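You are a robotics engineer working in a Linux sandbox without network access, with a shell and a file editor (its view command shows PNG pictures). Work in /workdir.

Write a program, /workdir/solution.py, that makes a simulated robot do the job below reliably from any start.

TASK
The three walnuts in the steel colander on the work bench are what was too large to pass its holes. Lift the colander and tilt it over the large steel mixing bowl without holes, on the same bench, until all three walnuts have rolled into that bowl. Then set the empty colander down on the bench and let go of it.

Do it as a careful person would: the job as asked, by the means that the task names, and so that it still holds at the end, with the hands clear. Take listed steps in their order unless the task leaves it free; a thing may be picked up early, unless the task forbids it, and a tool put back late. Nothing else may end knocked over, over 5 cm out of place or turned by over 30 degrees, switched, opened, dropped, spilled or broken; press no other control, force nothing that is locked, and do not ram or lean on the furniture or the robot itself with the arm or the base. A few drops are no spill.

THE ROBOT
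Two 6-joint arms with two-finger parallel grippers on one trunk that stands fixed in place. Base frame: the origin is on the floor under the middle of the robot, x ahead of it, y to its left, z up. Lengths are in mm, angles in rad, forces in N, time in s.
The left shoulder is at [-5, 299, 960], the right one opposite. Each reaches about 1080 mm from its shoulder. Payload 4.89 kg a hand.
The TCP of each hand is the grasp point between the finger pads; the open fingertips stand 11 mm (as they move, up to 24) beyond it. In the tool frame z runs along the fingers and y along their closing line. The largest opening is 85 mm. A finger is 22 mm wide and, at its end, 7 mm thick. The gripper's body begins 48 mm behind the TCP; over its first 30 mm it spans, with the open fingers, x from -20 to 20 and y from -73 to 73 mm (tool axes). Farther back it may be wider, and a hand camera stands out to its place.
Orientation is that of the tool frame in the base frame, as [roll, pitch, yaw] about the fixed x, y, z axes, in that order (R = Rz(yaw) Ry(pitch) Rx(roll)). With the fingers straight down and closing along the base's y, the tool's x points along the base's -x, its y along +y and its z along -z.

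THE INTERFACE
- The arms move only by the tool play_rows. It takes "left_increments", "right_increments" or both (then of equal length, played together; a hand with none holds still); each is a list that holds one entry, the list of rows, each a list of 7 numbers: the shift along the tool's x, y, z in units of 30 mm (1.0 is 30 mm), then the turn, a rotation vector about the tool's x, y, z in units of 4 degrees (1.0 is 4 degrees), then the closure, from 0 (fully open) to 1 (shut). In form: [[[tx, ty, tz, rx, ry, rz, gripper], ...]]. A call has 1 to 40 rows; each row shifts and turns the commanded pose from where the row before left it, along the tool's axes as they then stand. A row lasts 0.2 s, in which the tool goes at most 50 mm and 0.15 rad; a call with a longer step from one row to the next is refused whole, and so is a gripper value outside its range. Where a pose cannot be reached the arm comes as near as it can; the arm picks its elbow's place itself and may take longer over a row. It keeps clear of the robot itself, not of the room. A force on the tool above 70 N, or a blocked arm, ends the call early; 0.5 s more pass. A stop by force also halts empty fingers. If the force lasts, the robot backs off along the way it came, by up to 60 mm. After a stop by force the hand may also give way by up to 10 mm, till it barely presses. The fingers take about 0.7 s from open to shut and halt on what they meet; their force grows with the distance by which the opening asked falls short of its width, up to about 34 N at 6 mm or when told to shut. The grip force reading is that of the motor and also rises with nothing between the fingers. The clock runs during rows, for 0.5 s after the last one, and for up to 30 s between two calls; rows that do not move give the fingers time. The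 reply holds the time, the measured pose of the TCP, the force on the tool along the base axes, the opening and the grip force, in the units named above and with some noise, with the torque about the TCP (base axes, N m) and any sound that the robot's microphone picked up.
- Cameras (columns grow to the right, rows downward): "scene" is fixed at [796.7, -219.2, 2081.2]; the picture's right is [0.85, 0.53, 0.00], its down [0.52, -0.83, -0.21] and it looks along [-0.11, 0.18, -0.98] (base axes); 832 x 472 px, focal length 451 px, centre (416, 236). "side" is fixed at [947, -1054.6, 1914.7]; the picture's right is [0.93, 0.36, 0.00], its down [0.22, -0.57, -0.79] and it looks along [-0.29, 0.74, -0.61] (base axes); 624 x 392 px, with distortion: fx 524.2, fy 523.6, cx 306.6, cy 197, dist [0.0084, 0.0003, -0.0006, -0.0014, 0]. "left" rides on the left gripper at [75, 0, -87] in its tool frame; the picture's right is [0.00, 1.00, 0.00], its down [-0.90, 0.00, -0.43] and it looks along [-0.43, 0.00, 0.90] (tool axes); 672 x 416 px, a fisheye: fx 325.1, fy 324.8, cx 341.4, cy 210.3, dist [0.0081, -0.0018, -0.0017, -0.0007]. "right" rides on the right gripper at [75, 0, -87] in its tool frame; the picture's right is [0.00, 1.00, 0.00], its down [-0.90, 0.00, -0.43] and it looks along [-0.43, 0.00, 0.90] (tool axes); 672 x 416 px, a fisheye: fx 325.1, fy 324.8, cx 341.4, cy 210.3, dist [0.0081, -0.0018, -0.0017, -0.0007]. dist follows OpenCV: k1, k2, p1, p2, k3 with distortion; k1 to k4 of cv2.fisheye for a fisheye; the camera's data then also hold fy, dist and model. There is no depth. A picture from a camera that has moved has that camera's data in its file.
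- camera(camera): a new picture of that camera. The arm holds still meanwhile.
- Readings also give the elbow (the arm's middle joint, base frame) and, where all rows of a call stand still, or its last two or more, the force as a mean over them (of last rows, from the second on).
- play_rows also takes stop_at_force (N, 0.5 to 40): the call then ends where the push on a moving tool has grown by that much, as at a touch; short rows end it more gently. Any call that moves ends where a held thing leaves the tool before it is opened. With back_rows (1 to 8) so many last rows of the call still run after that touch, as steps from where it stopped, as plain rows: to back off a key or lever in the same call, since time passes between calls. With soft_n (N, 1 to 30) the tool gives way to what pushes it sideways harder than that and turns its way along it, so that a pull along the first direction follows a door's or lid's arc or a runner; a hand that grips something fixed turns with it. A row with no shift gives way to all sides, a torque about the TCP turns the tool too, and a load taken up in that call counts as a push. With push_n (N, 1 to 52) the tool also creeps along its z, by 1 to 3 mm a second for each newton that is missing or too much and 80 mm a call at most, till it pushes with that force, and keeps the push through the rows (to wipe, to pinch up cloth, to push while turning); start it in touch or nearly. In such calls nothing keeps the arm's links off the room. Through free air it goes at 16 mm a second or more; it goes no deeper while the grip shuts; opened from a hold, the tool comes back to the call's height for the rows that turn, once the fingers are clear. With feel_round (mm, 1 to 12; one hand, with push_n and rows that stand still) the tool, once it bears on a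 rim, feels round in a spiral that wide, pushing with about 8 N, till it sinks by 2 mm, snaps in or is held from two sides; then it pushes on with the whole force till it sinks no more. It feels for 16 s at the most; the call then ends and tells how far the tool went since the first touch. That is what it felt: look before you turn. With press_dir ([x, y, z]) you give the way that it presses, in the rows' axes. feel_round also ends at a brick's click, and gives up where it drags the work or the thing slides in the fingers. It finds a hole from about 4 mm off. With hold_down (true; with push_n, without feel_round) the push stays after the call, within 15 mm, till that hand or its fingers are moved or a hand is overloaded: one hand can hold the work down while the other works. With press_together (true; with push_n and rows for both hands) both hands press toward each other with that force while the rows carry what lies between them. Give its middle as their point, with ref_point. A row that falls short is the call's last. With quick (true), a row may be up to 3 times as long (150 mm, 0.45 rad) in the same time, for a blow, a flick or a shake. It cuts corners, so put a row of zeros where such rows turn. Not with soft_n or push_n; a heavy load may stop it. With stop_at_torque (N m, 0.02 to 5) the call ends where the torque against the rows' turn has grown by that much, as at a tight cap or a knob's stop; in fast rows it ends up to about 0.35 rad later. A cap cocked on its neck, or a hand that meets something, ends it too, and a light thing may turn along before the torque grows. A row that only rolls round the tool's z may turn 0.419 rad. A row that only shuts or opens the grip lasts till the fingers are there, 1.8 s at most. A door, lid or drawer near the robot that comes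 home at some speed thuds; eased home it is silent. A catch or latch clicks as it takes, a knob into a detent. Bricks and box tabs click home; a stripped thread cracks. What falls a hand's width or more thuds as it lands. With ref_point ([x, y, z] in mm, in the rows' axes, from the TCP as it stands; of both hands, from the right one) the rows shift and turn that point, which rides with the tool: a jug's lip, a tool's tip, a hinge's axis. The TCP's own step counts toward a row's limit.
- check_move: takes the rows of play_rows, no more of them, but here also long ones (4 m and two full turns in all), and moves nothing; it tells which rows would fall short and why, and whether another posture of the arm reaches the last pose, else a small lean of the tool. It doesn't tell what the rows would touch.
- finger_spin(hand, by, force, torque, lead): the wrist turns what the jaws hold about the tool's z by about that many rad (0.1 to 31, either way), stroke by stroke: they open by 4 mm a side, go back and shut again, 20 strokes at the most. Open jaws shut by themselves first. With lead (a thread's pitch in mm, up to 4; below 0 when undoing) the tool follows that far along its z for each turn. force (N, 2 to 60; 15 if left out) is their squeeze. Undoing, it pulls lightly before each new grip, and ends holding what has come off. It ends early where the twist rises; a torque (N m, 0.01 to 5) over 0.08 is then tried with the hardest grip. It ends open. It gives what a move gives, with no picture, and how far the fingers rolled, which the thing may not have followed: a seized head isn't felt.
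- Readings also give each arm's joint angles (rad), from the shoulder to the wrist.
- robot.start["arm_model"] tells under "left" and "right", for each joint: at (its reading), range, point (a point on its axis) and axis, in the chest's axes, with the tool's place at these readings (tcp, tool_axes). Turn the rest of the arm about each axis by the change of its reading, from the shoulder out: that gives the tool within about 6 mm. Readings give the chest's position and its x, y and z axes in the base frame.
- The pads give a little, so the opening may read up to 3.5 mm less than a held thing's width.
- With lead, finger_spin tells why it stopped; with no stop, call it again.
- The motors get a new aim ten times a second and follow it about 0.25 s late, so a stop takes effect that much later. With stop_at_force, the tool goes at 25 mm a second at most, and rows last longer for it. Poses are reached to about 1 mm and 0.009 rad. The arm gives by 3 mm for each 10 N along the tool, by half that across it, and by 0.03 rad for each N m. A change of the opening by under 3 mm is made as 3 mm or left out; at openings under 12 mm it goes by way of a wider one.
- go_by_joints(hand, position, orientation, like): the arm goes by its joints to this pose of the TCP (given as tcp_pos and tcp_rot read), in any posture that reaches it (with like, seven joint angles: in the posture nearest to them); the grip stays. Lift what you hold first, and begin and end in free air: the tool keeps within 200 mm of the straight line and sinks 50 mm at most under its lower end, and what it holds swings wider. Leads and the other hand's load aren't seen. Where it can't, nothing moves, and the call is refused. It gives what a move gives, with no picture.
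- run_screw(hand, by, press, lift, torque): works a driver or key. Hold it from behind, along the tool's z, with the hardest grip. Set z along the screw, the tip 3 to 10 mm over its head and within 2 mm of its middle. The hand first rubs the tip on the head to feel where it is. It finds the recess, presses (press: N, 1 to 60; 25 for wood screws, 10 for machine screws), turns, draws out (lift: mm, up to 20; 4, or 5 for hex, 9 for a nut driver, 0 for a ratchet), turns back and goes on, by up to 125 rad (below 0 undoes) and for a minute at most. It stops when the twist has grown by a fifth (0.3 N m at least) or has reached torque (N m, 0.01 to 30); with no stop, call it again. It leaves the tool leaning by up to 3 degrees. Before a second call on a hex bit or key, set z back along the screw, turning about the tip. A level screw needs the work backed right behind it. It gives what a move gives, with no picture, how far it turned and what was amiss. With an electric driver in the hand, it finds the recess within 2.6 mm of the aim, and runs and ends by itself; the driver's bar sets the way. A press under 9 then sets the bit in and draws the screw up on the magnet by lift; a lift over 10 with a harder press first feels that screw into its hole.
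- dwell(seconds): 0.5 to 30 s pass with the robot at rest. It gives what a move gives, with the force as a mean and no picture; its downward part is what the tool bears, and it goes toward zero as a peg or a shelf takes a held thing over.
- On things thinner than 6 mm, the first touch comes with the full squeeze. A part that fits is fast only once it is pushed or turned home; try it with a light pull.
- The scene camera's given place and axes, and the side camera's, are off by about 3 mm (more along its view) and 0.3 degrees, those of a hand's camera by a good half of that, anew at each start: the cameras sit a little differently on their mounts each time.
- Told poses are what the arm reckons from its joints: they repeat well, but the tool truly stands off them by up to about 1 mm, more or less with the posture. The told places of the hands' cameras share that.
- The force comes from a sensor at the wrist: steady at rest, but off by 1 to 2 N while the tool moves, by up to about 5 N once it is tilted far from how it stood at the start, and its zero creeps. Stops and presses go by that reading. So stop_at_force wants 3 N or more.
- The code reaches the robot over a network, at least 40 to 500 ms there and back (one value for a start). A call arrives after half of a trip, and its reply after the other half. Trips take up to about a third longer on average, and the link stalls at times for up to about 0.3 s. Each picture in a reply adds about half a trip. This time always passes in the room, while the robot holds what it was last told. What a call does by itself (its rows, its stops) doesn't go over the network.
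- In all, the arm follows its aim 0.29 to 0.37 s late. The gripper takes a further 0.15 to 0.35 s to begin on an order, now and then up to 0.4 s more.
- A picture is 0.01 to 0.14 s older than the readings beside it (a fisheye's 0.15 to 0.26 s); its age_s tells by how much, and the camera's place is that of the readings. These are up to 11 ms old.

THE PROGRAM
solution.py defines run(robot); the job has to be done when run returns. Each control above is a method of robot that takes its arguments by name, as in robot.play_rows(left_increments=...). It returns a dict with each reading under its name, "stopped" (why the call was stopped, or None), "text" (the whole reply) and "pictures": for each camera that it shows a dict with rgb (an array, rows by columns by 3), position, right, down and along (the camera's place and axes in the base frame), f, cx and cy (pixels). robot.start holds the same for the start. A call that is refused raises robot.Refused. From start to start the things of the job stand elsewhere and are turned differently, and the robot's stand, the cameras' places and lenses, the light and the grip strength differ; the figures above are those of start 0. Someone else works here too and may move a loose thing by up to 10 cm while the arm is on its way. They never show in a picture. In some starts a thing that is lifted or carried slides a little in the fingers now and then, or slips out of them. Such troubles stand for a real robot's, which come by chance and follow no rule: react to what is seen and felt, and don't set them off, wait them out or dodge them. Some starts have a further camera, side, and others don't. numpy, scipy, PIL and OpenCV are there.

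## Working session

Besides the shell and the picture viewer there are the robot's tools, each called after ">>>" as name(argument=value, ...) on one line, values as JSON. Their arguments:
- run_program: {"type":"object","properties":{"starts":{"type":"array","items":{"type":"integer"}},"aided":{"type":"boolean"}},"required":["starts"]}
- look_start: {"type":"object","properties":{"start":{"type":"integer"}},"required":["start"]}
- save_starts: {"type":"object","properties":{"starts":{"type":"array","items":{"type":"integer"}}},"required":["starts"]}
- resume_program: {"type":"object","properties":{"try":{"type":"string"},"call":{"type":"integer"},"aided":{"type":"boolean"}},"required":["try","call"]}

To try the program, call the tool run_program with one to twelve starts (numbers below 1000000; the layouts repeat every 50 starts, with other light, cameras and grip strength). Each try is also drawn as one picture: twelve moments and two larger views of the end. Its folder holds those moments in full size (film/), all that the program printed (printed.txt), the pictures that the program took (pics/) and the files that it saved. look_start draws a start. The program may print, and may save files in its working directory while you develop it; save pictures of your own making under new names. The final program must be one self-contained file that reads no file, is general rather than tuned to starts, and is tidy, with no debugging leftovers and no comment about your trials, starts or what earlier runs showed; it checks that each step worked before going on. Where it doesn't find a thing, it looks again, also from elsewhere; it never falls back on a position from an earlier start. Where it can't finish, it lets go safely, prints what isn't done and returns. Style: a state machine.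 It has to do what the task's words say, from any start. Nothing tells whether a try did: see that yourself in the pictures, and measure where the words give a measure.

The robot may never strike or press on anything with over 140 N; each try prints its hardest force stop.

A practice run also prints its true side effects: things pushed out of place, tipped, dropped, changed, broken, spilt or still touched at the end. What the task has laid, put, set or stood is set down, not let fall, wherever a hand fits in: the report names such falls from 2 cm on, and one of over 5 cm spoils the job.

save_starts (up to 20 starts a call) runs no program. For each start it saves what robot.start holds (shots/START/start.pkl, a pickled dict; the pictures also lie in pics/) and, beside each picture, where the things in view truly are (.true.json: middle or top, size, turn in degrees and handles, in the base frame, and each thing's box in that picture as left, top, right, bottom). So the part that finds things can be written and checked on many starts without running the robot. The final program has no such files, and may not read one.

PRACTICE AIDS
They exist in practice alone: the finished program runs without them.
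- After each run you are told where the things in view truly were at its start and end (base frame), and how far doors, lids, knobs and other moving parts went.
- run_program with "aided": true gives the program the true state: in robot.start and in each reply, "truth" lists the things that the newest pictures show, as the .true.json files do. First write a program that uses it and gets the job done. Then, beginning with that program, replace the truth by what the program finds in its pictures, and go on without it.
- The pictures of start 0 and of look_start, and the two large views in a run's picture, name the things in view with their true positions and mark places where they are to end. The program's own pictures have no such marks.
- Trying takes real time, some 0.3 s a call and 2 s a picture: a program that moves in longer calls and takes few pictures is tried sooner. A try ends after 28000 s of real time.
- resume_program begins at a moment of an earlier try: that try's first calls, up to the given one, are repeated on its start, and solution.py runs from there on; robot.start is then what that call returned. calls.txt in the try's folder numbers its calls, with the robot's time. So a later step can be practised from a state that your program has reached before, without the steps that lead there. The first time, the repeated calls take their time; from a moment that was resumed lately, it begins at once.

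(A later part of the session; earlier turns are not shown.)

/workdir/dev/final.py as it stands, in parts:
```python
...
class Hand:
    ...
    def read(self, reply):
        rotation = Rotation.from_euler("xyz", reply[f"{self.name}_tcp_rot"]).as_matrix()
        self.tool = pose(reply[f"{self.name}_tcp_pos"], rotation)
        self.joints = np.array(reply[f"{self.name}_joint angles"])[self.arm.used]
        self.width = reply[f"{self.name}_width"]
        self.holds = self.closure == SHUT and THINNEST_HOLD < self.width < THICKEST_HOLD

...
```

```bash
cd /workdir; sed -n 400,800p dev/final.py
```

```text
    """The tool's pose at this position with its camera turned to the target."""
    sight = unit(target - position)
    return pose(position, axes(sight - 0.75 * UP, -heading(bearing(sight))))


def hand_to_bowl(tool, bowl):
    """Least distance from the half-open gripper and its camera to the bowl, wherever its handle points."""
    body = [(x, y, z) for x in (-20, 20) for y, z in ((-35, 20), (35, 20), (-68, -45), (68, -45))]
    camera = [(x, y, -62) for x in (50, 100) for y in (-25, 25)]
    offset = place(tool, body + camera) - bowl
    across = np.linalg.norm(offset[:, :2], axis=1)
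    return min(np.maximum(across - BOWL_RADIUS, offset[:, 2]).min(),
               np.maximum(across - BOWL_HANDLE_REACH, offset[:, 2] + 10).min())


def skim(frames, bowl):
    """These colander poses at the height where its lowest point just clears the bowl's rim."""
    frames = np.array(frames)
    frames[..., 2, 3] += bowl[2] + CLEARANCE - place(frames, COLANDER_HULL)[..., 2].min(-1)
    return frames


def raised(standing, grip, bowl):
    """The colander lifted over its place, leaning toward the hand, which spares the arm's reach."""
    lean = turn(np.cross(UP, grip[:3, 3]), 20)
    return skim(standing @ pose((0, 0, 0), lean), bowl)


def pouring(bowl, lip, toward, tilts):
    """Colander poses with the rim's point at azimuth `lip` lowest, over the bowl, pouring toward that bearing."""
    out = np.tile(np.eye(4), (len(tilts), 1, 1))
    tipped = Rotation.from_rotvec(np.radians(tilts)[:, None] * heading(toward + 90)).as_matrix()
    out[:, :3, :3] = tipped @ turn(UP, toward - lip)
    out[:, :3, 3] = bowl - LIP_SETBACK * heading(toward) - out[:, :3, :3] @ (COLANDER_RADIUS * heading(lip))
    return skim(out, bowl)


def plan_grips(hand, standing, bowl):
    """The grips by which this hand can raise the colander, each as (cost, grip, posture after raising)."""
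    grips = [grip_pose(half + azimuth, side) for half in (0, 180) for azimuth in range(30, 151, 20) for side in (1, -1)]
    paths = []
    for grip in grips:
        held = standing @ grip
        paths.append(np.vstack([blend(hand.tool, backed_off(held), 10), blend(backed_off(held), held, 2),
                                blend(standing, raised(standing, grip, bowl), 4) @ grip]))
    postures, rooms = hand.arm.follow(hand.joints, paths, bowl)
    spaces = [hand_to_bowl(standing @ grip, bowl) for grip in grips]
    return [(-2 * min(room, 0.4) - min(space, 40) / 100, grip, posture)
            for grip, posture, room, space in zip(grips, postures, rooms, spaces)
            if room > LEAST_ROOM and space > HAND_CLEARANCE]


def plan_pour(arm, joints, start, grip, bowl):
    """The best (cost, lip, bearing) to pour with from this pose of the held colander, or None if out of reach."""
    options, paths = [], []
    for aside in range(-60, 61, 20):
        lip = bearing(-grip[:3, 3]) + aside
        toward_handle = abs(lip % 180 - 90)
        if toward_handle > 36:
            continue
        for swing in range(-120, 121, 20):
            toward = bearing(start[:3, :3] @ heading(lip)) + swing
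            pour = pouring(bowl, lip, toward, np.linspace(READY_TILT, UTMOST_TILT, 7))
            paths.append(np.vstack([skim(blend(start, pour[0], 8), bowl), pour[1:]]) @ grip)
            away_from_robot = max(heading(toward)[0] + 0.5, 0)
            options.append((abs(aside) / 200 + abs(swing) / 600 + toward_handle / 300 + away_from_robot, lip, toward))
    _, rooms = arm.follow(joints, paths, bowl)
    return min(((cost - 2 * min(room, 0.5), lip, toward)
                for (cost, lip, toward), room in zip(options, rooms) if room > LEAST_ROOM), default=None)


def plan_places(hand, grip, places, bowl):
    """Those of these poses on the bench where the hand can stand the held colander and then back off."""
    paths = []
    for standing in places:
        over = raised(standing, grip, bowl)
        carried = np.vstack([skim(blend(hand.tool @ np.linalg.inv(grip), over, 8), bowl), blend(over, standing, 4)])
        paths.append([*carried @ grip, backed_off(standing @ grip)])
    _, rooms = hand.arm.follow(hand.joints, paths, bowl)
    return [standing for standing, room in zip(places, rooms)
            if room > 0 and hand_to_bowl(standing @ grip, bowl) > HAND_CLEARANCE]


def plan_views(hand, bowl):
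    """The tool poses in this hand's reach from which its camera sees the bowl's floor."""
    views = [pose(bowl - 20 * ahead + 110 * UP, axes(0.17 * ahead - UP, -ahead))
             for ahead in heading(bearing(bowl - hand.arm.shoulder) + np.array([0, 50, -50]))]
    _, rooms = hand.arm.follow(hand.joints, [blend(hand.tool, view, 10) for view in views], bowl)
    return [view for view, room in zip(views, rooms) if room > LEAST_ROOM]


# ---------------------------------------------------------------- motion

class Halted(Exception):
    """A move did not end as it should."""


class Hand:
    """One gripper, moved by poses, with its latest readings."""

    def __init__(self, robot, name):
        self.robot, self.name = robot, name
        self.arm = Arm(robot.start, name)
        self.mirror = np.array([1, SIDES[name], 1])
        self.closure = HALF_OPEN
        self.read(robot.start)

    def read(self, reply):
        rotation = Rotation.from_euler("xyz", reply[f"{self.name}_tcp_rot"]).as_matrix()
        self.tool = pose(reply[f"{self.name}_tcp_pos"], rotation)
        self.joints = np.array(reply[f"{self.name}_joint angles"])[self.arm.used]
        self.width = reply[f"{self.name}_width"]
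        self.holds = self.closure == SHUT and THINNEST_HOLD < self.width < THICKEST_HOLD

    def play(self, waypoints, mm, degrees, **options):
        """Go through the waypoints in rows of at most this size. Gives the reason if the robot stopped early."""
        poses = [self.tool]
        for goal in waypoints:
            poses.extend(blend(poses[-1], goal, int(max(gap(poses[-1], goal) / (mm, degrees))) + 1))
        for first in range(1, len(poses), 40):
            part = np.array([self.tool, *poses[first:first + 40]])
            steps = np.linalg.inv(part[:-1]) @ part[1:]
            turns = np.degrees(Rotation.from_matrix(steps[:, :3, :3]).as_rotvec())
            rows = np.column_stack([steps[:, :3, 3] / 30, turns / 4, np.full(len(steps), self.closure)])
            reply = self.robot.play_rows(**{f"{self.name}_increments": [rows.tolist()]}, **options)
            self.read(reply)
            if reply["stopped"]:
                return reply["stopped"]
            if not within(self.tool, part[-1], mm=20, degrees=6):
                raise Halted(f"the {self.name} hand fell short of its goal")
        return None

    def move(self, waypoints, mm=35, degrees=6):
        stopped = self.play(waypoints, mm, degrees)
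        if stopped:
            raise Halted(stopped)

    def feel(self, waypoints, newtons, mm=5):
        """Move slowly. Tells whether a touch ended the move."""
        return bool(self.play(waypoints, mm, degrees=2, stop_at_force=newtons))

    def set_closure(self, closure):
        self.closure = closure
        self.move([self.tool] * 3)


# ---------------------------------------------------------------- the job

State = Enum("State", "SURVEY PLAN APPROACH EXAMINE GRASP LIFT CARRY AIM POUR CARRY_BACK SET_DOWN RELEASE "
                      "VERIFY RECOVER GIVE_UP DONE")


class Job:
    """The state machine: each state is the method of its name, which returns the next state."""

    def __init__(self, robot):
        self.robot = robot
        self.troubles = (Halted, robot.Refused)
        self.hand, self.helper = (Hand(robot, name) for name in SIDES)
        self.standing = None  # the colander's pose on the bench
        self.bowl = None  # the middle of the bowl's rim
        self.planned_grip = self.grip = None  # the tool's pose in the colander's frame, as meant and as last seen
        self.spout = None  # (lip, bearing) while the colander is over the bowl
        self.emptied = False
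        self.in_bowl = 0

    def run(self):
        state, visits = State.SURVEY, Counter()
        while state is not State.DONE:
            visits[state] += 1
            if visits[state] > MOST_VISITS:
                state = self.cannot(f"get past {state.name}")
            try:
                state = getattr(self, state.name.lower())()
            except self.troubles as trouble:
                print(f"{state.name} was interrupted: {trouble}")
                state = State.RECOVER

    # States

    def survey(self):
        """Find both vessels: from where the hands are, or else with the hands and their cameras moved."""
        for spot in (None, POST, LOOKOUT):
            if spot is not None:
                self.park(self.hand, spot)
                self.park(self.helper, spot)
            found = find_vessels([self.close_up(), *self.overviews()])
            if found:
                self.standing, self.bowl = found
                return State.VERIFY if self.emptied else State.PLAN
        return self.cannot("find the colander and the bowl upright on the bench")

    def plan(self):
        """Choose hand and grip. One that can't pour may still bring a distant colander nearer to the bowl."""
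        hands = sorted((self.hand, self.helper), key=lambda hand: -hand.arm.side * (self.bowl[1] - self.standing[1, 3]))
        options = []
        for rank, hand in enumerate(hands):
            for cost, grip, posture in plan_grips(hand, self.standing, self.bowl):
                pour = plan_pour(hand.arm, posture, raised(self.standing, grip, self.bowl), grip, self.bowl)
                if pour or self.spacing() > SPACING + 30:
                    options.append((pour is None, rank, cost + (pour[0] if pour else 0), grip))
        if not options:
            return self.cannot("reach both the colander and the bowl")
        _, rank, _, self.planned_grip = min(options, key=lambda option: option[:3])
        self.hand, self.helper = hands[rank], hands[1 - rank]
        return State.APPROACH

    def approach(self):
        self.park(self.helper)
        self.hand.move([backed_off(self.standing @ self.planned_grip)])
        return State.EXAMINE

    def examine(self):
        """From just above the colander: where both vessels stand now, and whether there is anything left to pour."""
        overviews, close_up = self.overviews(), self.close_up()
        standing = refind_colander([close_up, *overviews], close_up, self.standing)
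        if standing is None:
            return State.RECOVER
        bowl = refind_bowl([close_up, *overviews], self.bowl + (standing[2, 3] - self.standing[2, 3]) * UP)
        if bowl is None:
            return State.RECOVER
        as_planned = within(standing, self.standing, mm=SAME_PLACE, degrees=6) and not moved(self.bowl, bowl)
        self.standing, self.bowl = standing, bowl
        self.emptied = self.emptied and not walnuts_in_colander(close_up, standing)
        if self.emptied:
            return State.VERIFY
        return State.GRASP if as_planned and self.planned_grip is not None else State.PLAN

    def grasp(self):
        self.grip = self.planned_grip
        astride = self.standing @ self.grip
        self.hand.move([backed_off(astride, 0.7 * STANDOFF)], mm=15)
        if self.hand.feel([astride], newtons=6):
            return State.RELEASE
        self.hand.set_closure(SHUT)
        return State.LIFT if self.held_well(self.close_up()) else State.RELEASE

    def lift(self):
        self.bring(blend(self.held(), raised(self.standing, self.grip, self.bowl), 4), mm=14)
        return State.CARRY if self.held_well(self.close_up()) else State.SET_DOWN

    def carry(self):
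        pour = plan_pour(self.hand.arm, self.hand.joints, self.held(), self.grip, self.bowl)
        if pour is None:
            self.choose_place(SPACING)
            return State.CARRY_BACK
        self.glide(pouring(self.bowl, *pour[1:], [READY_TILT])[0])
        self.spout = pour[1:]
        return State.AIM

    def aim(self):
        """Check the grip and that the bowl is under the lip, on arrival and again just before the walnuts roll."""
        for tilt in (READY_TILT, BRINK_TILT):
            self.tip(tilt)
            expected = self.bowl
            if not (self.held_well(self.close_up()) and (self.locate_bowl() or self.locate_bowl_from_near())):
                return State.CARRY_BACK
            if moved(expected, self.bowl):
                self.spout = None
                return State.CARRY
        return State.POUR

    def pour(self):
        for tilt in (POUR_TILT, UTMOST_TILT):
            self.tip(tilt, degrees=2)
            self.hand.read(self.robot.dwell(seconds=0.8))  # the last walnut may still be rolling
            close_up = self.close_up()
            held_well = self.held_well(close_up)
            self.emptied = not walnuts_in_colander(close_up, self.held())
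            if self.emptied or not held_well:
                return State.CARRY_BACK
        return State.AIM

    def carry_back(self):
        if self.spout:
            self.tip(READY_TILT, degrees=5)
            self.spout = None
        self.choose_place(max(self.spacing(), SPACING))
        self.glide(raised(self.standing, self.grip, self.bowl))
        self.held_well(self.close_up())
        expected = self.bowl
        return State.CARRY_BACK if self.locate_bowl() and moved(expected, self.bowl) else State.SET_DOWN

    def set_down(self):
        touched = self.lower()
        if not self.hand.holds:
            return State.RECOVER
        over_bench = place(self.held(), COLANDER_HULL)[:, 2].min() - (self.standing[2, 3] - COLANDER_HEIGHT)
        if touched and over_bench < 10:
            return State.RELEASE
        self.choose_place(self.spacing() + 40)
        return State.CARRY_BACK

    def release(self):
        self.planned_grip = None
        self.hand.set_closure(HALF_OPEN)
        if self.hand.width < 2 * THICKEST_HOLD:
            return State.RELEASE
        self.hand.move([backed_off(self.hand.tool)], mm=15)
        return State.EXAMINE

    def verify(self):
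        for view in plan_views(self.hand, self.bowl):
            self.hand.move([view])
            close_up = self.close_up()
            bowl = refind_bowl([close_up, *self.overviews()], self.bowl)
            if bowl is None or moved(self.bowl, bowl):
                return State.RECOVER
            self.in_bowl = max(self.in_bowl, walnuts_in_bowl(close_up, bowl))
            if self.in_bowl >= WALNUTS:
                self.park(self.hand)
                print("Done: the walnuts are in the bowl and the empty colander stands on the bench.")
                return State.DONE
        return self.cannot("see all the walnuts in the bowl")

    def recover(self):
        """Put the colander back if it is still held; otherwise get out of the way and look at everything anew."""
        self.spout = None
        if self.hand.holds:
            return State.SET_DOWN if self.over_its_place() else State.CARRY_BACK
        self.park(self.hand)
        return State.SURVEY

    def give_up(self):
        """Let go of the colander once something bears it, clear the hands and say how far the job got."""
        with suppress(*self.troubles):
            if self.hand.holds and not self.over_its_place():
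                self.carry_back()
        with suppress(*self.troubles):
            if self.hand.holds and self.lower():
                self.release()
        for hand in (self.hand, self.helper):
            with suppress(*self.troubles):
                if not hand.holds:
                    self.park(hand)
        goals = {"emptying the colander": self.emptied,
                 f"seeing all {WALNUTS} walnuts in the bowl ({self.in_bowl} seen)": self.in_bowl >= WALNUTS,
                 "setting the colander down": not self.hand.holds}
        print("Not done:", "; ".join(goal for goal, reached in goals.items() if not reached) or "clearing the hands")
        return State.DONE

    # Helpers

    @staticmethod
    def cannot(what):
        print(f"Cannot {what}.")
        return State.GIVE_UP

    def picture(self, camera):
        return self.robot.camera(camera=camera)["pictures"][camera]

    def close_up(self):
        return self.picture(self.hand.name)

    def overviews(self):
        return [self.picture(camera) for camera in self.robot.start["pictures"] if camera != self.hand.name]

    def locate_bowl(self):
        """Update the bowl's place. Tells whether it was seen."""
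        bowl = refind_bowl(self.overviews(), self.bowl)
        if bowl is not None:
            self.bowl = bowl
        return bowl is not None

    def locate_bowl_from_near(self):
        """The same, with the helper's camera brought in from its post and taken back again."""
        to_post = POST * self.helper.mirror - self.bowl
        with suppress(Halted):
            self.helper.move([watching(self.bowl + 380 * heading(bearing(to_post)) + to_post[2] * UP, self.bowl)])
        seen = self.locate_bowl()
        self.park(self.helper)
        return seen

    def held(self):
        """The pose of the colander in the hand."""
        return self.hand.tool @ np.linalg.inv(self.grip)

    def held_well(self, close_up):
        """Update how the colander sits in the fingers. Tells whether that is still good enough to go on."""
        tool = self.hand.tool
        seen = fit_colander(close_up, tool @ np.linalg.inv(self.planned_grip), tool, shift=(1, 2.5, 6), twist=(2, 12, 3))
        if seen is not None:
            self.grip = np.linalg.inv(seen) @ tool
        return self.hand.holds and within(self.grip, self.planned_grip, mm=15, degrees=20)

    def over_its_place(self):
        return np.linalg.norm(self.held()[:2, 3] - self.standing[:2, 3]) < 30

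    def spacing(self):
        return np.linalg.norm(self.standing[:2, 3] - self.bowl[:2])

    def choose_place(self, spacing):
        """Shift the colander's place along the line from the bowl, as near to this distance from it as the arm allows."""
        now, away = self.spacing(), heading(bearing(self.standing[:3, 3] - self.bowl))
        spacings = sorted([now, *np.arange(SPACING, now + 120, 10)], key=lambda other: abs(other - spacing))
        places = [pose((other - now) * away) @ self.standing for other in spacings]
        self.standing = next(iter(plan_places(self.hand, self.grip, places, self.bowl)), self.standing)

    def bring(self, poses, mm=20, degrees=4):
        """Move the held colander through these poses."""
        if self.hand.holds:
```

```bash
cd /workdir; sed -n 800,840p dev/final.py; python3 -m pyflakes dev/final.py 2>&1 | head; awk '{ if (length($0)>122) print NR": "length($0) }' dev/final.py; python3 - <<'E'
import ast,re
s=open('/workdir/dev/final.py').read()
t=ast.parse(s)
names=set()
for n in t.body:
    if isinstance(n,(ast.FunctionDef,ast.ClassDef)): names.add(n.name)
    if isinstance(n,ast.Assign):
        for x in ast.walk(n.targets[0]):
            if isinstance(x,ast.Name): names.add(x.id)
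    if isinstance(n,ast.ClassDef):
        for m in n.body:
            if isinstance(m,ast.FunctionDef): names.add(m.name)
for n in sorted(names):
    c=len(re.findall(r'\b'+n+r'\b',s))
    if c<2: print(n,c)
E
cat dev/build.py; cat dev/summ.py; ls
```

```text
        if self.hand.holds:
            self.hand.move(poses @ self.grip, mm, degrees)
        if not self.hand.holds:
            raise Halted("the colander left the fingers")

    def glide(self, goal):
        """Carry the colander to this pose, above the level of the bowl's rim."""
        self.bring(skim([self.held(), *blend(self.held(), goal, 8)], self.bowl))

    def tip(self, tilt, degrees=3):
        """Tilt the colander with its lip kept over the bowl."""
        now = np.degrees(np.arccos(self.held()[2, 2]))
        tilts = np.linspace(now, tilt, int(abs(tilt - now) / degrees) + 2)
        self.bring(pouring(self.bowl, *self.spout, tilts), mm=25, degrees=6)

    def lower(self):
        """Level the colander and feel for the bench under its place. Tells whether it touched anything."""
        above, below = (pose(height * UP) @ self.standing for height in (HOVER, -HOVER))
        return (self.hand.feel(blend(self.held(), above, 4) @ self.grip, newtons=8)
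                or self.hand.feel([below @ self.grip], newtons=4, mm=2))

    def park(self, hand, spot=POST):
        """Take an empty hand up and aside, to where its camera watches the bowl."""
        if hand.closure != HALF_OPEN:
            hand.set_closure(HALF_OPEN)
        target = WORKSPACE_MIDDLE + max(BENCH_HEIGHTS) * UP if self.bowl is None else self.bowl
        if hand.tool[2, 3] < target[2] + CLEARANCE:
            with suppress(Halted):
                hand.move([backed_off(hand.tool)], mm=15)
        goal = watching(spot * hand.mirror, target)
        try:
            hand.move([goal])
        except Halted:  # a stretched arm has to be drawn in before the hand can turn
            hand.move([pose(STANDOFF * heading(bearing(hand.arm.shoulder - hand.tool[:3, 3]))) @ hand.tool, goal])


def run(robot):
    Job(robot).run()
python3.13: No module named pyflakes
aim 1
approach 1
carry 1
examine 1
give_up 1
grasp 1
lift 1
plan 1
recover 1
set_down 1
survey 1
verify 1
"""python3 build.py [opt=val ...] [+extra.py]  -> instrumented /workdir/solution.py"""
import sys
s=open('/workdir/dev/final.py').read()
def rep(a,b):
    global s
    assert s.count(a)==1,(a,s.count(a)); s=s.replace(a,b)
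rep("    return frames[order[0]] if support","    _p('   fit',round(float(support[order[0]]),2),_r(best[0],1))\n    return frames[order[0]] if support")
rep("    count = 0\n    while contrast","    _c=contrast.copy();_l=[]\n    for _ in range(5):\n        _b=_c.argmax();_l.append(round(float(_c[_b]),2));_c[np.abs(pixels-pixels[_b])[:,0]<1.4*size[_b]]=-9\n    _p('   nuts',_l)\n    count = 0\n    while contrast")
opt={a.split('=')[0]:eval(a.split('=')[1]) for a in sys.argv[1:] if '=' in a}
s+=f"\nOPT={opt!r}\n"+open('/workdir/dev/tail.py').read()
for a in sys.argv[1:]:
    if a[0]=='+': s+='\n'+open('/workdir/dev/'+a[1:]).read()
open('/workdir/solution.py','w').write(s); compile(s,'solution.py','exec')
import sys,glob,re,numpy as np
NORMAL='survey plan approach examine grasp lift carry aim pour carry_back set_down release examine verify'
for d in sorted(glob.glob(f'/workdir/runs/{sys.argv[1]}*'),key=lambda d:(d.split('_start')[0],int(re.search(r'start(\d+)',d)[1]))):
    t=open(d+'/out.txt').read(); st=' '.join(re.findall(r'== (\w+)',t))
    fits=[float(x) for x in re.findall(r'fit (\S+)',t)]
    rest=t[t.find('== plan'):]
    rims=[(float(a),float(b)) for a,b in re.findall(r'\] (\S+)/(\S+)',rest)]
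    w=min(rims,key=lambda r:r[0]/max(r[1],.01)) if rims else None
    held=[(np.linalg.norm(eval(a)),np.linalg.norm(eval(b)),float(c)) for a,b,c in re.findall(r'held \w+ (\[.*?\]) (\[.*?\]) w (\S+)',t)]
    nuts=[eval(x) for x in re.findall(r'nuts (\[.*\])',t)]
    print(d.split('/')[-1],re.findall(r'hand (\w)\w+ az (\S+)',t),re.findall(r'spout (.*)',t),'fit',min(fits,default=None),'rim',w,'held',np.round(np.max(held,0),1).tolist() if held else None,'nuts',[n[0] for n in nuts[:-1]],nuts[-1][2:4] if nuts else None,'' if st==NORMAL else '\n      '+st,*re.findall(r'EXC.*',t))
dev
pics
runs
shots
solution.py
start0
```

```bash
cd /workdir/dev && python3 build.py && tail -60 tail.py
```

```text
# ---- DEV HARNESS
import sys, pickle, time
_LOG=[]; _OUT=[None]
def _p(*a): print(*a,file=_OUT[0],flush=True)
def _r(x,n=0): return None if x is None else np.round(x,n).tolist()
def _ps(T): return None if T is None else f"{_r(T[:3,3])} yaw {bearing(T[:3,0]):.0f} tilt {np.degrees(np.arccos(min(1,T[2,2]))):.0f}"
def _wrap_state(name):
    f=getattr(Job,name)
    def g(self):
        _p(f"== {name} t={self.robot.t}"); self.robot.state=name; c=time.process_time()
        try: out=f(self)
        except Exception as e: _p('   EXC',repr(e)); raise
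        if name=='plan' and self.planned_grip is not None: _p('   hand',self.hand.name,'az',round(bearing(self.planned_grip[:3,3])),'cpu',round(time.process_time()-c,1))
        if name in('survey','examine'): _p('   standing',_ps(self.standing),'bowl',_r(self.bowl),'cpu',round(time.process_time()-c,1))
        if name=='carry': _p('   spout',_r(self.spout))
        return out
    setattr(Job,name,g)
for _s in State:
    if _s.name!='DONE': _wrap_state(_s.name.lower())
_ri=RimSearch.__init__
def _ri2(self,pictures,middle,half,radius,bead):
    _ri(self,pictures,middle,half,radius,bead); _p(f"   rim R{radius:.0f} {_r(self.middle)} {self.score:.2f}/{self.rival:.2f}")
RimSearch.__init__=_ri2
_hw=Job.held_well
def _hw2(self,pic):
    o=_hw(self,pic); D=np.linalg.inv(self.planned_grip)@self.grip
    _p('   held',o,_r(D[:3,3],1),_r(np.degrees(Rotation.from_matrix(D[:3,:3]).as_rotvec()),1),'w',self.hand.width); return o
Job.held_well=_hw2
_pl=Hand.play
def _pl2(self,w,*a,**k):
    try: return _pl(self,w,*a,**k)
    finally:
        L=self.robot.last; n=self.name
        _p(f"   {n} t={L['t']} at {_r(self.tool[:3,3])} err {_r(gap(self.tool,w[-1]),1)} F {L[n+'_force']} T {L[n+'_ft_torque']} w {self.width}",L['stopped'] or '',L.get('heard') or '')
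Hand.play=_pl2
class _Robot:
    def __init__(s,r):
        s.r=r; s.start=dict(r.start); s.Refused=r.Refused; s.t=0; s.state=''; s.last=r.start
        if OPT.get('noside'): s.start['pictures']={k:v for k,v in r.start['pictures'].items() if k!='side'}
    def camera(s,camera):
        o=s.r.camera(camera=camera); _LOG.append(dict(state=s.state,cam=camera,t=s.t,last={k:v for k,v in s.last.items() if k not in('pictures','text','arm_model')},truth=o.get('truth')))
        if o.get('truth') and camera=='scene': _p('   TRUTH',[(x['name'][:3],x['centre'],x.get('yaw'),x.get('tilt')) for x in o['truth'] if x['name'] in('colander','mixer bowl')])
        return o
    def play_rows(s,**k):
        s.last=s.r.play_rows(**k); s.t=s.last['t']; return s.last
    def dwell(s,**k):
        s.last=s.r.dwell(**k); s.t=s.last['t']; return s.last
    def __getattr__(s,n): return getattr(s.r,n)
def run(robot):
    _OUT[0]=open('out.txt','w')
    try: Job(_Robot(robot)).run()
    finally: pickle.dump(_LOG,open('log.pkl','wb'))
```

>>> run_program(starts=[102,103,105,154,163,211,217,222,268,325,431,533])

```text
start 102: the program ran to its end; ended at 73 s after 50 calls; force stops 0; side effects: none; picture: runs/018_start102/film.png
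truly, at the start (base frame, mm): colander middle [680.0, -150.0, 972.0], turned 0.0 degrees; mixer bowl middle [680.0, 147.0, 985.0], turned -102.0 degrees; walnut middle [704.0, -136.0, 945.0], turned -90.0 degrees; walnut middle [648.0, -137.0, 944.0], turned -88.0 degrees; walnut middle [684.0, -175.0, 945.0], turned -87.0 degrees
truly, at the end (base frame, mm): colander middle [677.0, -150.0, 972.0], turned -1.0 degrees; mixer bowl middle [680.0, 147.0, 985.0], turned -102.0 degrees; walnut middle [684.0, 190.0, 929.0], turned 102.0 degrees; walnut middle [713.0, 170.0, 928.0], turned 102.0 degrees; walnut middle [657.0, 172.0, 929.0], turned -34.0 degrees
truly, parts that move: waffle iron switch slides from 0 (shut) to 12 (open) mm: 0 at the start, 0 to 0 on the way, 0 at the end; egg boiler switch slides from 0 (shut) to 12 (open) mm: 0 at the start, 0 to 0 on the way, 0 at the end; egg boiler lid turns from 0 (shut) to 105 (open) degrees: -0 at the start, -0 to -0 on the way, -0 at the end
Done: the walnuts are in the bowl and the empty colander stands on the bench.

start 103: the program ran to its end; ended at 87 s after 50 calls; force stops 0; side effects: none; picture: runs/018_start103/film.png
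truly, at the start (base frame, mm): colander middle [730.0, -150.0, 972.0], turned 0.0 degrees; mixer bowl middle [694.0, 156.0, 985.0], turned -1.0 degrees; walnut middle [754.0, -136.0, 945.0], turned -90.0 degrees; walnut middle [698.0, -137.0, 944.0], turned -88.0 degrees; walnut middle [734.0, -175.0, 945.0], turned -87.0 degrees
truly, at the end (base frame, mm): colander middle [727.0, -157.0, 972.0], turned 0.0 degrees; mixer bowl middle [694.0, 156.0, 985.0], turned -1.0 degrees; walnut middle [696.0, 146.0, 925.0], turned -96.0 degrees; walnut middle [664.0, 161.0, 930.0], turned 109.0 degrees; walnut middle [696.0, 181.0, 931.0], turned -145.0 degrees
truly, parts that move: waffle iron switch slides from 0 (shut) to 12 (open) mm: 0 at the start, 0 to 0 on the way, 0 at the end; egg boiler switch slides from 0 (shut) to 12 (open) mm: 0 at the start, 0 to 0 on the way, 0 at the end
Done: the walnuts are in the bowl and the empty colander stands on the bench.

start 105: the program ran to its end; ended at 67 s after 50 calls; force stops 0; side effects: none; picture: runs/018_start105/film.png
truly, at the start (base frame, mm): colander middle [730.0, -200.0, 972.0], turned 0.0 degrees; mixer bowl middle [706.0, 166.0, 985.0], turned 79.0 degrees; walnut middle [754.0, -186.0, 945.0], turned -90.0 degrees; walnut middle [698.0, -187.0, 944.0], turned -88.0 degrees; walnut middle [734.0, -225.0, 945.0], turned -87.0 degrees
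truly, at the end (base frame, mm): colander middle [725.0, -198.0, 972.0], turned 0.0 degrees; mixer bowl middle [706.0, 166.0, 985.0], turned 79.0 degrees; walnut middle [701.0, 175.0, 929.0], turned 179.0 degrees; walnut middle [730.0, 132.0, 935.0], turned 92.0 degrees; walnut middle [731.0, 160.0, 930.0], turned 73.0 degrees
truly, parts that move: waffle iron switch slides from 0 (shut) to 12 (open) mm: 0 at the start, 0 to 0 on the way, 0 at the end; top baking drawer slides from 0 (shut) to 430 (open) mm: 0 at the start, 0 to 0 on the way, 0 at the end; frother button slides from 0 (shut) to 3 (open) mm: -0 at the start, -0 to -0 on the way, -0 at the end; egg boiler switch slides from 0 (shut) to 12 (open) mm: 0 at the start, 0 to 0 on the way, 0 at the end; egg boiler lid turns from 0 (shut) to 105 (open) degrees: -0 at the start, -0 to -0 on the way, -0 at the end
Done: the walnuts are in the bowl and the empty colander stands on the bench.

start 154: the program ran to its end; ended at 71 s after 50 calls; force stops 0; side effects: none; picture: runs/018_start154/film.png
truly, at the start (base frame, mm): colander middle [730.0, -250.0, 972.0], turned 0.0 degrees; mixer bowl middle [685.0, 215.0, 985.0], turned 89.0 degrees; walnut middle [754.0, -236.0, 945.0], turned -90.0 degrees; walnut middle [698.0, -237.0, 944.0], turned -88.0 degrees; walnut middle [734.0, -275.0, 945.0], turned -87.0 degrees
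truly, at the end (base frame, mm): colander middle [726.0, -248.0, 972.0], turned 0.0 degrees; mixer bowl middle [685.0, 215.0, 985.0], turned 89.0 degrees; walnut middle [672.0, 207.0, 930.0], turned 10.0 degrees; walnut middle [695.0, 227.0, 930.0], turned 163.0 degrees; walnut middle [700.0, 189.0, 929.0], turned 137.0 degrees
truly, parts that move: top baking drawer slides from 0 (shut) to 430 (open) mm: 0 at the start, 0 to 0 on the way, 0 at the end; frother button slides from 0 (shut) to 3 (open) mm: -0 at the start, -0 to -0 on the way, -0 at the end; egg boiler switch slides from 0 (shut) to 12 (open) mm: 0 at the start, 0 to 0 on the way, 0 at the end; egg boiler lid turns from 0 (shut) to 105 (open) degrees: -0 at the start, -0 to -0 on the way, -0 at the end
Done: the walnuts are in the bowl and the empty colander stands on the bench.

start 163: the program ran to its end; ended at 71 s after 50 calls; force stops 0; side effects: none; picture: runs/018_start163/film.png
truly, at the start (base frame, mm): colander middle [730.0, -250.0, 972.0], turned 0.0 degrees; mixer bowl middle [706.0, 63.0, 985.0], turned 177.0 degrees; walnut middle [754.0, -236.0, 945.0], turned -90.0 degrees; walnut middle [698.0, -237.0, 944.0], turned -88.0 degrees; walnut middle [734.0, -275.0, 945.0], turned -87.0 degrees
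truly, at the end (base frame, mm): colander middle [724.0, -255.0, 972.0], turned 0.0 degrees; mixer bowl middle [706.0, 63.0, 985.0], turned 177.0 degrees; walnut middle [738.0, 34.0, 930.0], turned -168.0 degrees; walnut middle [719.0, 85.0, 929.0], turned 155.0 degrees; walnut middle [750.0, 69.0, 932.0], turned -126.0 degrees
truly, parts that move: waffle iron switch slides from 0 (shut) to 12 (open) mm: 0 at the start, 0 to 0 on the way, 0 at the end; egg boiler switch slides from 0 (shut) to 12 (open) mm: 0 at the start, 0 to 0 on the way, 0 at the end; egg boiler lid turns from 0 (shut) to 105 (open) degrees: -0 at the start, -0 to -0 on the way, -0 at the end
Done: the walnuts are in the bowl and the empty colander stands on the bench.

start 211: the program ran to its end; ended at 75 s after 50 calls; force stops 0; side effects: none; picture: runs/018_start211/film.png
truly, at the start (base frame, mm): colander middle [730.0, -150.0, 972.0], turned 0.0 degrees; mixer bowl middle [735.0, 145.0, 985.0], turned 81.0 degrees; walnut middle [754.0, -136.0, 945.0], turned -90.0 degrees; walnut middle [698.0, -137.0, 944.0], turned -88.0 degrees; walnut middle [734.0, -175.0, 945.0], turned -87.0 degrees
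truly, at the end (base frame, mm): colander middle [731.0, -152.0, 972.0], turned 0.0 degrees; mixer bowl middle [735.0, 145.0, 985.0], turned 81.0 degrees; walnut middle [725.0, 110.0, 929.0], turned -53.0 degrees; walnut middle [716.0, 148.0, 930.0], turned 111.0 degrees; walnut middle [751.0, 123.0, 929.0], turned 21.0 degrees
truly, parts that move: waffle iron switch slides from 0 (shut) to 12 (open) mm: 0 at the start, 0 to 0 on the way, 0 at the end; egg boiler switch slides from 0 (shut) to 12 (open) mm: 0 at the start, 0 to 0 on the way, 0 at the end; egg boiler lid turns from 0 (shut) to 105 (open) degrees: -0 at the start, -0 to -0 on the way, -0 at the end
Done: the walnuts are in the bowl and the empty colander stands on the bench.

start 217: the program ran to its end; ended at 73 s after 50 calls; force stops 0; side effects: none; picture: runs/018_start217/film.png
truly, at the start (base frame, mm): colander middle [730.0, -150.0, 972.0], turned 0.0 degrees; mixer bowl middle [715.0, 97.0, 985.0], turned 174.0 degrees; walnut middle [754.0, -136.0, 945.0], turned -90.0 degrees; walnut middle [698.0, -137.0, 944.0], turned -88.0 degrees; walnut middle [734.0, -175.0, 945.0], turned -87.0 degrees
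truly, at the end (base frame, mm): colander middle [725.0, -179.0, 972.0], turned -1.0 degrees; mixer bowl middle [715.0, 97.0, 985.0], turned 174.0 degrees; walnut middle [726.0, 123.0, 926.0], turned -38.0 degrees; walnut middle [735.0, 87.0, 928.0], turned 69.0 degrees; walnut middle [758.0, 109.0, 931.0], turned 107.0 degrees
truly, parts that move: waffle iron switch slides from 0 (shut) to 12 (open) mm: 0 at the start, 0 to 0 on the way, 0 at the end; egg boiler switch slides from 0 (shut) to 12 (open) mm: 0 at the start, 0 to 0 on the way, 0 at the end; waffle iron lid turns from 0 (shut) to 100 (open) degrees: -0 at the start, -0 to -0 on the way, -0 at the end
Done: the walnuts are in the bowl and the empty colander stands on the bench.

start 222: the program ran to its end; ended at 72 s after 50 calls; force stops 0; side effects: none; picture: runs/018_start222/film.png
truly, at the start (base frame, mm): colander middle [780.0, -250.0, 972.0], turned 0.0 degrees; mixer bowl middle [740.0, 219.0, 985.0], turned 102.0 degrees; walnut middle [804.0, -236.0, 945.0], turned -90.0 degrees; walnut middle [748.0, -237.0, 944.0], turned -88.0 degrees; walnut middle [784.0, -275.0, 945.0], turned -87.0 degrees
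truly, at the end (base frame, mm): colander middle [778.0, -250.0, 972.0], turned -1.0 degrees; mixer bowl middle [740.0, 219.0, 985.0], turned 102.0 degrees; walnut middle [735.0, 193.0, 925.0], turned 127.0 degrees; walnut middle [771.0, 183.0, 931.0], turned -108.0 degrees; walnut middle [749.0, 220.0, 929.0], turned 125.0 degrees
truly, parts that move: waffle iron switch slides from 0 (shut) to 12 (open) mm: 0 at the start, 0 to 0 on the way, 0 at the end; top coffee drawer slides from 0 (shut) to 430 (open) mm: 0 at the start, 0 to 0 on the way, 0 at the end; egg boiler lid turns from 0 (shut) to 105 (open) degrees: -0 at the start, -0 to -0 on the way, -0 at the end
Done: the walnuts are in the bowl and the empty colander stands on the bench.

start 268: the program ran to its end; ended at 75 s after 50 calls; force stops 0; side effects: none; picture: runs/018_start268/film.png
truly, at the start (base frame, mm): colander middle [730.0, -150.0, 972.0], turned 0.0 degrees; mixer bowl middle [702.0, 289.0, 985.0], turned -170.0 degrees; walnut middle [754.0, -135.0, 945.0], turned -90.0 degrees; walnut middle [698.0, -137.0, 944.0], turned -88.0 degrees; walnut middle [734.0, -175.0, 945.0], turned -87.0 degrees
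truly, at the end (base frame, mm): colander middle [725.0, -148.0, 972.0], turned -2.0 degrees; mixer bowl middle [702.0, 289.0, 985.0], turned -170.0 degrees; walnut middle [732.0, 268.0, 925.0], turned -123.0 degrees; walnut middle [698.0, 277.0, 929.0], turned 98.0 degrees; walnut middle [740.0, 301.0, 932.0], turned 20.0 degrees
truly, parts that move: top baking drawer slides from 0 (shut) to 430 (open) mm: 0 at the start, 0 to 0 on the way, 0 at the end; frother button slides from 0 (shut) to 3 (open) mm: -0 at the start, -0 to -0 on the way, -0 at the end; egg boiler lid turns from 0 (shut) to 105 (open) degrees: -0 at the start, -0 to -0 on the way, -0 at the end; egg boiler switch slides from 0 (shut) to 12 (open) mm: 0 at the start, 0 to 0 on the way, 0 at the end
Done: the walnuts are in the bowl and the empty colander stands on the bench.

start 325: the program ran to its end; ended at 78 s after 50 calls; force stops 0; side effects: none; picture: runs/018_start325/film.png
truly, at the start (base frame, mm): colander middle [780.0, -200.0, 972.0], turned 0.0 degrees; mixer bowl middle [741.0, 71.0, 985.0], turned -86.0 degrees; walnut middle [804.0, -186.0, 945.0], turned -90.0 degrees; walnut middle [748.0, -187.0, 944.0], turned -88.0 degrees; walnut middle [784.0, -225.0, 945.0], turned -87.0 degrees
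truly, at the end (base frame, mm): colander middle [780.0, -203.0, 972.0], turned -1.0 degrees; mixer bowl middle [741.0, 71.0, 985.0], turned -86.0 degrees; walnut middle [710.0, 77.0, 929.0], turned -45.0 degrees; walnut middle [769.0, 94.0, 930.0], turned 148.0 degrees; walnut middle [727.0, 106.0, 931.0], turned 62.0 degrees
truly, parts that move: top coffee drawer slides from 0 (shut) to 430 (open) mm: 0 at the start, 0 to 0 on the way, 0 at the end; waffle iron switch slides from 0 (shut) to 12 (open) mm: 0 at the start, 0 to 0 on the way, 0 at the end; egg boiler switch slides from 0 (shut) to 12 (open) mm: 0 at the start, 0 to 0 on the way, 0 at the end; egg boiler lid turns from 0 (shut) to 105 (open) degrees: -0 at the start, -0 to -0 on the way, -0 at the end
Done: the walnuts are in the bowl and the empty colander stands on the bench.

start 431: the program ran to its end; ended at 91 s after 50 calls; force stops 0; side effects: none; picture: runs/018_start431/film.png
truly, at the start (base frame, mm): colander middle [680.0, -250.0, 972.0], turned 0.0 degrees; mixer bowl middle [678.0, 184.0, 985.0], turned -176.0 degrees; walnut middle [704.0, -235.0, 945.0], turned -90.0 degrees; walnut middle [648.0, -237.0, 944.0], turned -88.0 degrees; walnut middle [684.0, -275.0, 945.0], turned -87.0 degrees
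truly, at the end (base frame, mm): colander middle [680.0, -249.0, 972.0], turned 1.0 degrees; mixer bowl middle [678.0, 184.0, 985.0], turned -176.0 degrees; walnut middle [727.0, 188.0, 931.0], turned 20.0 degrees; walnut middle [677.0, 165.0, 929.0], turned 73.0 degrees; walnut middle [676.0, 202.0, 931.0], turned -11.0 degrees
truly, parts that move: waffle iron switch slides from 0 (shut) to 12 (open) mm: 0 at the start, 0 to 0 on the way, 0 at the end; top baking drawer slides from 0 (shut) to 430 (open) mm: 0 at the start, 0 to 0 on the way, 0 at the end; frother button slides from 0 (shut) to 3 (open) mm: -0 at the start, -0 to -0 on the way, -0 at the end; egg boiler lid turns from 0 (shut) to 105 (open) degrees: -0 at the start, -0 to -0 on the way, -0 at the end; egg boiler switch slides from 0 (shut) to 12 (open) mm: 0 at the start, 0 to 0 on the way, 0 at the end
Done: the walnuts are in the bowl and the empty colander stands on the bench.

start 533: the program ran to its end; ended at 73 s after 50 calls; force stops 0; side effects: none; picture: runs/018_start533/film.png
truly, at the start (base frame, mm): colander middle [780.0, -200.0, 972.0], turned 0.0 degrees; mixer bowl middle [756.0, 64.0, 985.0], turned -17.0 degrees; walnut middle [804.0, -186.0, 945.0], turned -90.0 degrees; walnut middle [748.0, -187.0, 944.0], turned -88.0 degrees; walnut middle [784.0, -225.0, 945.0], turned -87.0 degrees
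truly, at the end (base frame, mm): colander middle [781.0, -204.0, 972.0], turned 2.0 degrees; mixer bowl middle [756.0, 64.0, 985.0], turned -17.0 degrees; walnut middle [770.0, 58.0, 932.0], turned 56.0 degrees; walnut middle [732.0, 97.0, 929.0], turned -117.0 degrees; walnut middle [761.0, 88.0, 931.0], turned -28.0 degrees
truly, parts that move: top coffee drawer slides from 0 (shut) to 430 (open) mm: 0 at the start, 0 to 0 on the way, 0 at the end; waffle iron switch slides from 0 (shut) to 12 (open) mm: 0 at the start, 0 to 0 on the way, 0 at the end; egg boiler switch slides from 0 (shut) to 12 (open) mm: 0 at the start, 0 to 0 on the way, 0 at the end
Done: the walnuts are in the bowl and the empty colander stands on the bench.
```

```bash
cd /workdir/dev && python3 summ.py 018; echo; python3 summ.py 017
```

```text
018_start102 [('l', '130')] ['[-90.0, -151.0]'] fit 0.25 rim (0.96, 0.42) held [2.5, 1.7, 4.8] nuts [0.14, 0.11] [0.73, 0.24] 
018_start103 [('l', '150')] ['[-70.0, -151.0]'] fit 0.2 rim (0.72, 0.4) held [5.0, 4.8, 4.3] nuts [0.1, 0.13] [0.72, 0.16] 
018_start105 [('l', '110')] ['[-90.0, -151.0]'] fit 0.26 rim (0.58, 0.34) held [3.3, 3.0, 5.2] nuts [0.12, 0.12] [0.64, 0.54] 
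018_start154 [('l', '110')] ['[-90.0, -151.0]'] fit 0.25 rim (0.72, 0.32) held [3.0, 2.3, 4.1] nuts [0.15, 0.15] [0.96, -0.02] 
018_start163 [('l', '130')] ['[-90.0, -152.0]'] fit 0.15 rim (0.7, 0.38) held [2.2, 9.7, 4.5] nuts [0.15, 0.12] [0.71, 0.65] 
018_start211 [('l', '150')] ['[-70.0, -151.0]'] fit 0.23 rim (0.69, 0.29) held [2.1, 1.3, 4.3] nuts [0.19, 0.11] [0.6, 0.27] 
018_start217 [('l', '150')] ['[-70.0, -152.0]'] fit 0.23 rim (0.71, 0.41) held [4.9, 2.1, 4.3] nuts [0.19, 0.1] [0.7, 0.24] 
018_start222 [('l', '130')] ['[-70.0, -151.0]'] fit 0.27 rim (0.43, 0.33) held [5.2, 2.1, 4.8] nuts [0.17, 0.11] [0.69, 0.2] 
018_start268 [('l', '110')] ['[-90.0, -151.0]'] fit 0.25 rim (0.7, 0.31) held [4.1, 2.6, 4.9] nuts [0.13, 0.14] [0.66, 0.3] 
018_start325 [('l', '150')] ['[-70.0, -151.0]'] fit 0.23 rim (0.65, 0.41) held [2.0, 1.4, 4.3] nuts [0.16, 0.14] [0.7, 0.2] 
018_start431 [('l', '110')] ['[-90.0, -152.0]'] fit 0.23 rim (0.99, 0.35) held [3.0, 2.8, 4.7] nuts [0.12, 0.17] [1.06, -0.01] 
018_start533 [('l', '150')] ['[-70.0, -152.0]'] fit 0.19 rim (0.68, 0.3) held [5.6, 8.5, 4.6] nuts [0.16, 0.2] [0.61, 0.35] 

017_start50 [('l', '130')] ['[-90.0, -152.0]'] fit 0.25 rim (0.72, 0.31) held [2.7, 2.0, 4.8] nuts [0.11, 0.13] [0.96, 0.11] 
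017_start51 [('l', '150')] ['[-70.0, -151.0]'] fit 0.23 rim (0.75, 0.32) held [2.3, 2.7, 4.8] nuts [0.16, 0.11] [0.85, 0.12] 
017_start56 [('l', '150')] ['[-70.0, -150.0]'] fit 0.14 rim (0.96, 0.35) held [1.8, 7.7, 4.4] nuts [0.19, 0.12] [0.63, 0.2] 
017_start57 [('l', '110')] ['[-90.0, -151.0]'] fit 0.23 rim (0.61, 0.33) held [3.1, 3.0, 4.8] nuts [0.17, 0.16, 0.91] [0.68, 0.31] 
017_start58 [('l', '110')] ['[-90.0, -152.0]'] fit 0.26 rim (0.81, 0.32) held [4.1, 2.6, 4.4] nuts [0.18, 0.1] [0.88, 0.27] 
017_start70 [('l', '110')] ['[-90.0, -151.0]'] fit 0.21 rim (0.86, 0.46) held [1.8, 3.5, 4.5] nuts [0.1, 0.13] [0.56, 0.23] 
017_start84 [('l', '110')] ['[-90.0, -153.0]'] fit 0.22 rim (0.77, 0.39) held [2.6, 2.0, 4.3] nuts [0.11, 0.13] [0.84, 0.32] 
017_start85 [('l', '130')] ['[-90.0, -151.0]'] fit 0.25 rim (0.86, 0.38) held [2.7, 2.8, 3.9] nuts [0.14, 0.09] [0.85, 0.08] 
017_start86 [('l', '130')] ['[-90.0, -151.0]'] fit 0.15 rim (0.79, 0.36) held [3.1, 8.6, 4.4] nuts [0.14, 0.1] [0.6, 0.33] 
017_start87 [('l', '150')] ['[-70.0, -151.0]'] fit 0.23 rim (0.72, 0.33) held [2.2, 1.3, 4.4] nuts [0.18, 0.14] [0.68, 0.5] 
017_start88 [('l', '130')] ['[-90.0, -151.0]'] fit 0.19 rim (1.04, 0.35) held [2.4, 9.9, 4.5] nuts [0.1, 0.11] [0.77, 0.19] 
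017_start89 [('l', '130')] ['[-90.0, -152.0]'] fit 0.24 rim (1.22, 0.39) held [2.6, 1.9, 3.9] nuts [0.14, 0.11, 1.11] [0.82, 0.4] 
```

```bash
cd /workdir; grep -E "==|fit|held|left t" runs/018_start163/out.txt | cut -c1-170; ls runs/018_start163/pics | head -80; cat dev/cam.py | head -40
```

```text
== survey t=0
== plan t=0
== approach t=0
   left t=9.1 at [637.0, -150.0, 1104.0] err [0.6, 0.1] F [0.1, 0.4, -0.3] T [-0.09, 0.01, -0.01] w 42.8  
== examine t=9.1
   fit 0.53 [0.1, 0.2, 0.2, -0.0, -0.0, -0.0]
== grasp t=9.1
   left t=11.1 at [649.0, -154.0, 1076.0] err [0.4, 0.2] F [-0.5, 0.2, 1.3] T [-0.03, -0.03, 0.03] w 42.8  
   left t=14.6 at [661.0, -169.0, 1008.0] err [1.1, 0.4] F [0.0, 0.7, 0.7] T [-0.09, 0.02, 0.01] w 42.8  
   left t=16.5 at [661.0, -168.0, 1008.0] err [0.2, 0.3] F [0.9, -0.1, 0.8] T [0.08, 0.17, 0.02] w 4.5  
   fit 0.31 [-0.0, -0.2, -0.1, 0.4, -0.1, -0.1]
   held True [0.0, 0.4, 0.6] [-0.8, 0.8, 0.2] w 4.5
== lift t=16.5
   left t=20.0 at [671.0, -179.0, 1162.0] err [2.3, 0.5] F [0.7, 0.7, -3.7] T [0.23, 0.36, -0.06] w 4.5  
   fit 0.3 [0.2, -0.0, 0.1, -0.0, -0.1, -0.1]
   held True [-0.2, 0.1, -0.4] [0.0, 0.8, 0.3] w 4.5
== carry t=20.0
   left t=26.5 at [845.0, 204.0, 1261.0] err [0.6, 0.4] F [-1.1, 0.1, -3.2] T [0.2, -0.05, 0.05] w 4.5  
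== aim t=26.5
   left t=27.6 at [845.0, 205.0, 1260.0] err [0.3, 0.2] F [-0.7, 0.0, -3.8] T [0.21, -0.05, 0.05] w 4.5  
   fit 0.24 [-0.0, -0.1, 0.3, 0.6, 0.4, 0.3]
   held True [0.2, 0.2, -1.6] [-1.1, -4.7, -0.9] w 4.5
   left t=31.1 at [810.0, 182.0, 1264.0] err [0.8, 0.3] F [-1.3, 0.8, -2.9] T [0.12, 0.14, -0.04] w 4.5  
   fit 0.23 [-0.1, 0.0, 0.4, 0.1, 0.3, -0.1]
   held True [0.2, -0.1, -2.2] [-0.2, -3.1, 0.2] w 4.5
== pour t=31.1
   left t=36.9 at [697.0, 118.0, 1288.0] err [1.6, 0.4] F [-3.7, 0.5, -2.6] T [0.03, 0.41, -0.09] w 4.5  thud, thud
   fit 0.18 [0.2, 0.0, 0.0, 0.5, 0.8, 0.5]
   held True [-0.2, -0.0, -0.1] [-1.0, -9.5, -1.5] w 4.5
== carry_back t=38.3
   left t=41.8 at [850.0, 198.0, 1261.0] err [1.8, 0.6] F [-1.5, 0.6, -3.1] T [0.12, -0.01, -0.03] w 4.5  
   left t=47.9 at [672.0, -181.0, 1166.0] err [2.7, 0.6] F [0.7, 1.0, -2.8] T [0.2, 0.37, -0.06] w 4.5  
   fit 0.15 [0.3, 0.0, 0.1, 0.2, 1.0, 0.6]
   held True [-0.2, -0.0, -0.1] [-1.0, -9.5, -1.5] w 4.5
== set_down t=47.9
   left t=55.7 at [662.0, -168.0, 1025.0] err [0.7, 0.1] F [0.1, 0.6, -3.0] T [0.2, 0.25, 0.0] w 4.5  
   left t=58.4 at [662.0, -168.0, 1011.0] err [16.5, 0.6] F [0.4, 0.3, -1.5] T [0.15, -0.01, 0.01] w 4.5 stopped in row 11 (left hand): the force on the tool changed by a
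== release t=58.4
   left t=60.1 at [662.0, -168.0, 1011.0] err [0.1, 0.5] F [0.1, 0.6, 0.2] T [-0.11, 0.01, 0.0] w 42.8  
   left t=62.2 at [633.0, -160.0, 1106.0] err [1.1, 0.0] F [0.5, 1.0, -0.2] T [-0.15, 0.06, -0.03] w 42.8  
== examine t=62.2
   fit 0.54 [-0.1, -0.0, -0.0, 0.0, 0.0, 0.1]
== verify t=62.2
   left t=66.3 at [702.0, 70.0, 1174.0] err [1.4, 0.3] F [-0.6, 0.3, 0.2] T [-0.05, -0.08, 0.01] w 42.8  
   left t=70.5 at [539.0, 480.0, 1381.0] err [1.3, 0.5] F [0.6, 0.1, 0.4] T [-0.05, 0.07, -0.01] w 42.8  
000_left.json
000_left.png
000_right.json
000_right.png
000_scene.json
000_scene.png
000_side.json
000_side.png
001_left.json
001_left.png
002_scene.json
002_scene.png
003_right.json
003_right.png
004_side.json
004_side.png
008_scene.json
008_scene.png
009_right.json
009_right.png
010_side.json
010_side.png
011_left.json
011_left.png
016_left.json
016_left.png
019_left.json
019_left.png
023_left.json
023_left.png
024_scene.json
024_scene.png
025_right.json
025_right.png
026_side.json
026_side.png
028_left.json
028_left.png
029_scene.json
029_scene.png
030_right.json
030_right.png
031_side.json
031_side.png
035_left.json
035_left.png
039_left.json
039_left.png
040_scene.json
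040_scene.png
041_right.json
041_right.png
042_side.json
042_side.png
049_scene.json
049_scene.png
050_right.json
050_right.png
051_side.json
051_side.png
052_left.json
052_left.png
054_left.json
054_left.png
055_scene.json
055_scene.png
056_right.json
056_right.png
057_side.json
057_side.png
import numpy as np,cv2,json
def load(f):
    d=json.load(open(f[:-4]+'.json')); d={k:(np.array(v) if isinstance(v,list) else v) for k,v in d.items()}
    d['rgb']=cv2.imread(f)[:,:,::-1].copy(); return d
def project(pic,P):
    d=np.asarray(P,float)-pic['position']
    x,y,z=d@pic['right'],d@pic['down'],d@pic['along']
    m=pic.get('model'); k=pic.get('dist')
    if m=='fisheye':
        r=np.hypot(x,y)+1e-9; t=np.arctan2(r,z); s=t*(1+k[0]*t**2+k[1]*t**4+k[2]*t**6+k[3]*t**8)/r; u,v=x*s,y*s
    else:
        u,v=x/z,y/z
        if k is not None:
            r2=u*u+v*v; g=1+k[0]*r2+k[1]*r2**2+k[4]*r2**3
            u,v=u*g+2*k[2]*u*v+k[3]*(r2+2*u*u),v*g+k[2]*(r2+2*v*v)+2*k[3]*u*v
    return pic['cx']+pic['f']*u,pic['cy']+pic.get('fy',pic['f'])*v
def plane(pic,o,a,b,ra,rb,res):
    A,B=np.meshgrid(np.arange(*ra,res),np.arange(*rb,res))
    P=np.array(o,float)+A[...,None]*np.array(a)+B[...,None]*np.array(b)
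    u,v=project(pic,P)
    im=cv2.remap(pic['rgb'],u.astype('f4'),v.astype('f4'),cv2.INTER_CUBIC)[:,:,::-1].copy()
    return im
def grid(im,ra,rb,res,step=10):
    im=(255*(im/255.)**0.6).astype('u1')
    for a in range(ra[0],ra[1],step):
        for b in range(rb[0],rb[1],step):
            cv2.circle(im,(int((a-ra[0])/res),int((b-rb[0])/res)),1,(0,255,0),-1)
        cv2.putText(im,str(a),(int((a-ra[0])/res)-8,10),0,.35,(0,0,255))
    for b in range(rb[0],rb[1],step): cv2.putText(im,str(b),(0,int((b-rb[0])/res)+4),0,.35,(0,0,255))
    return im
```

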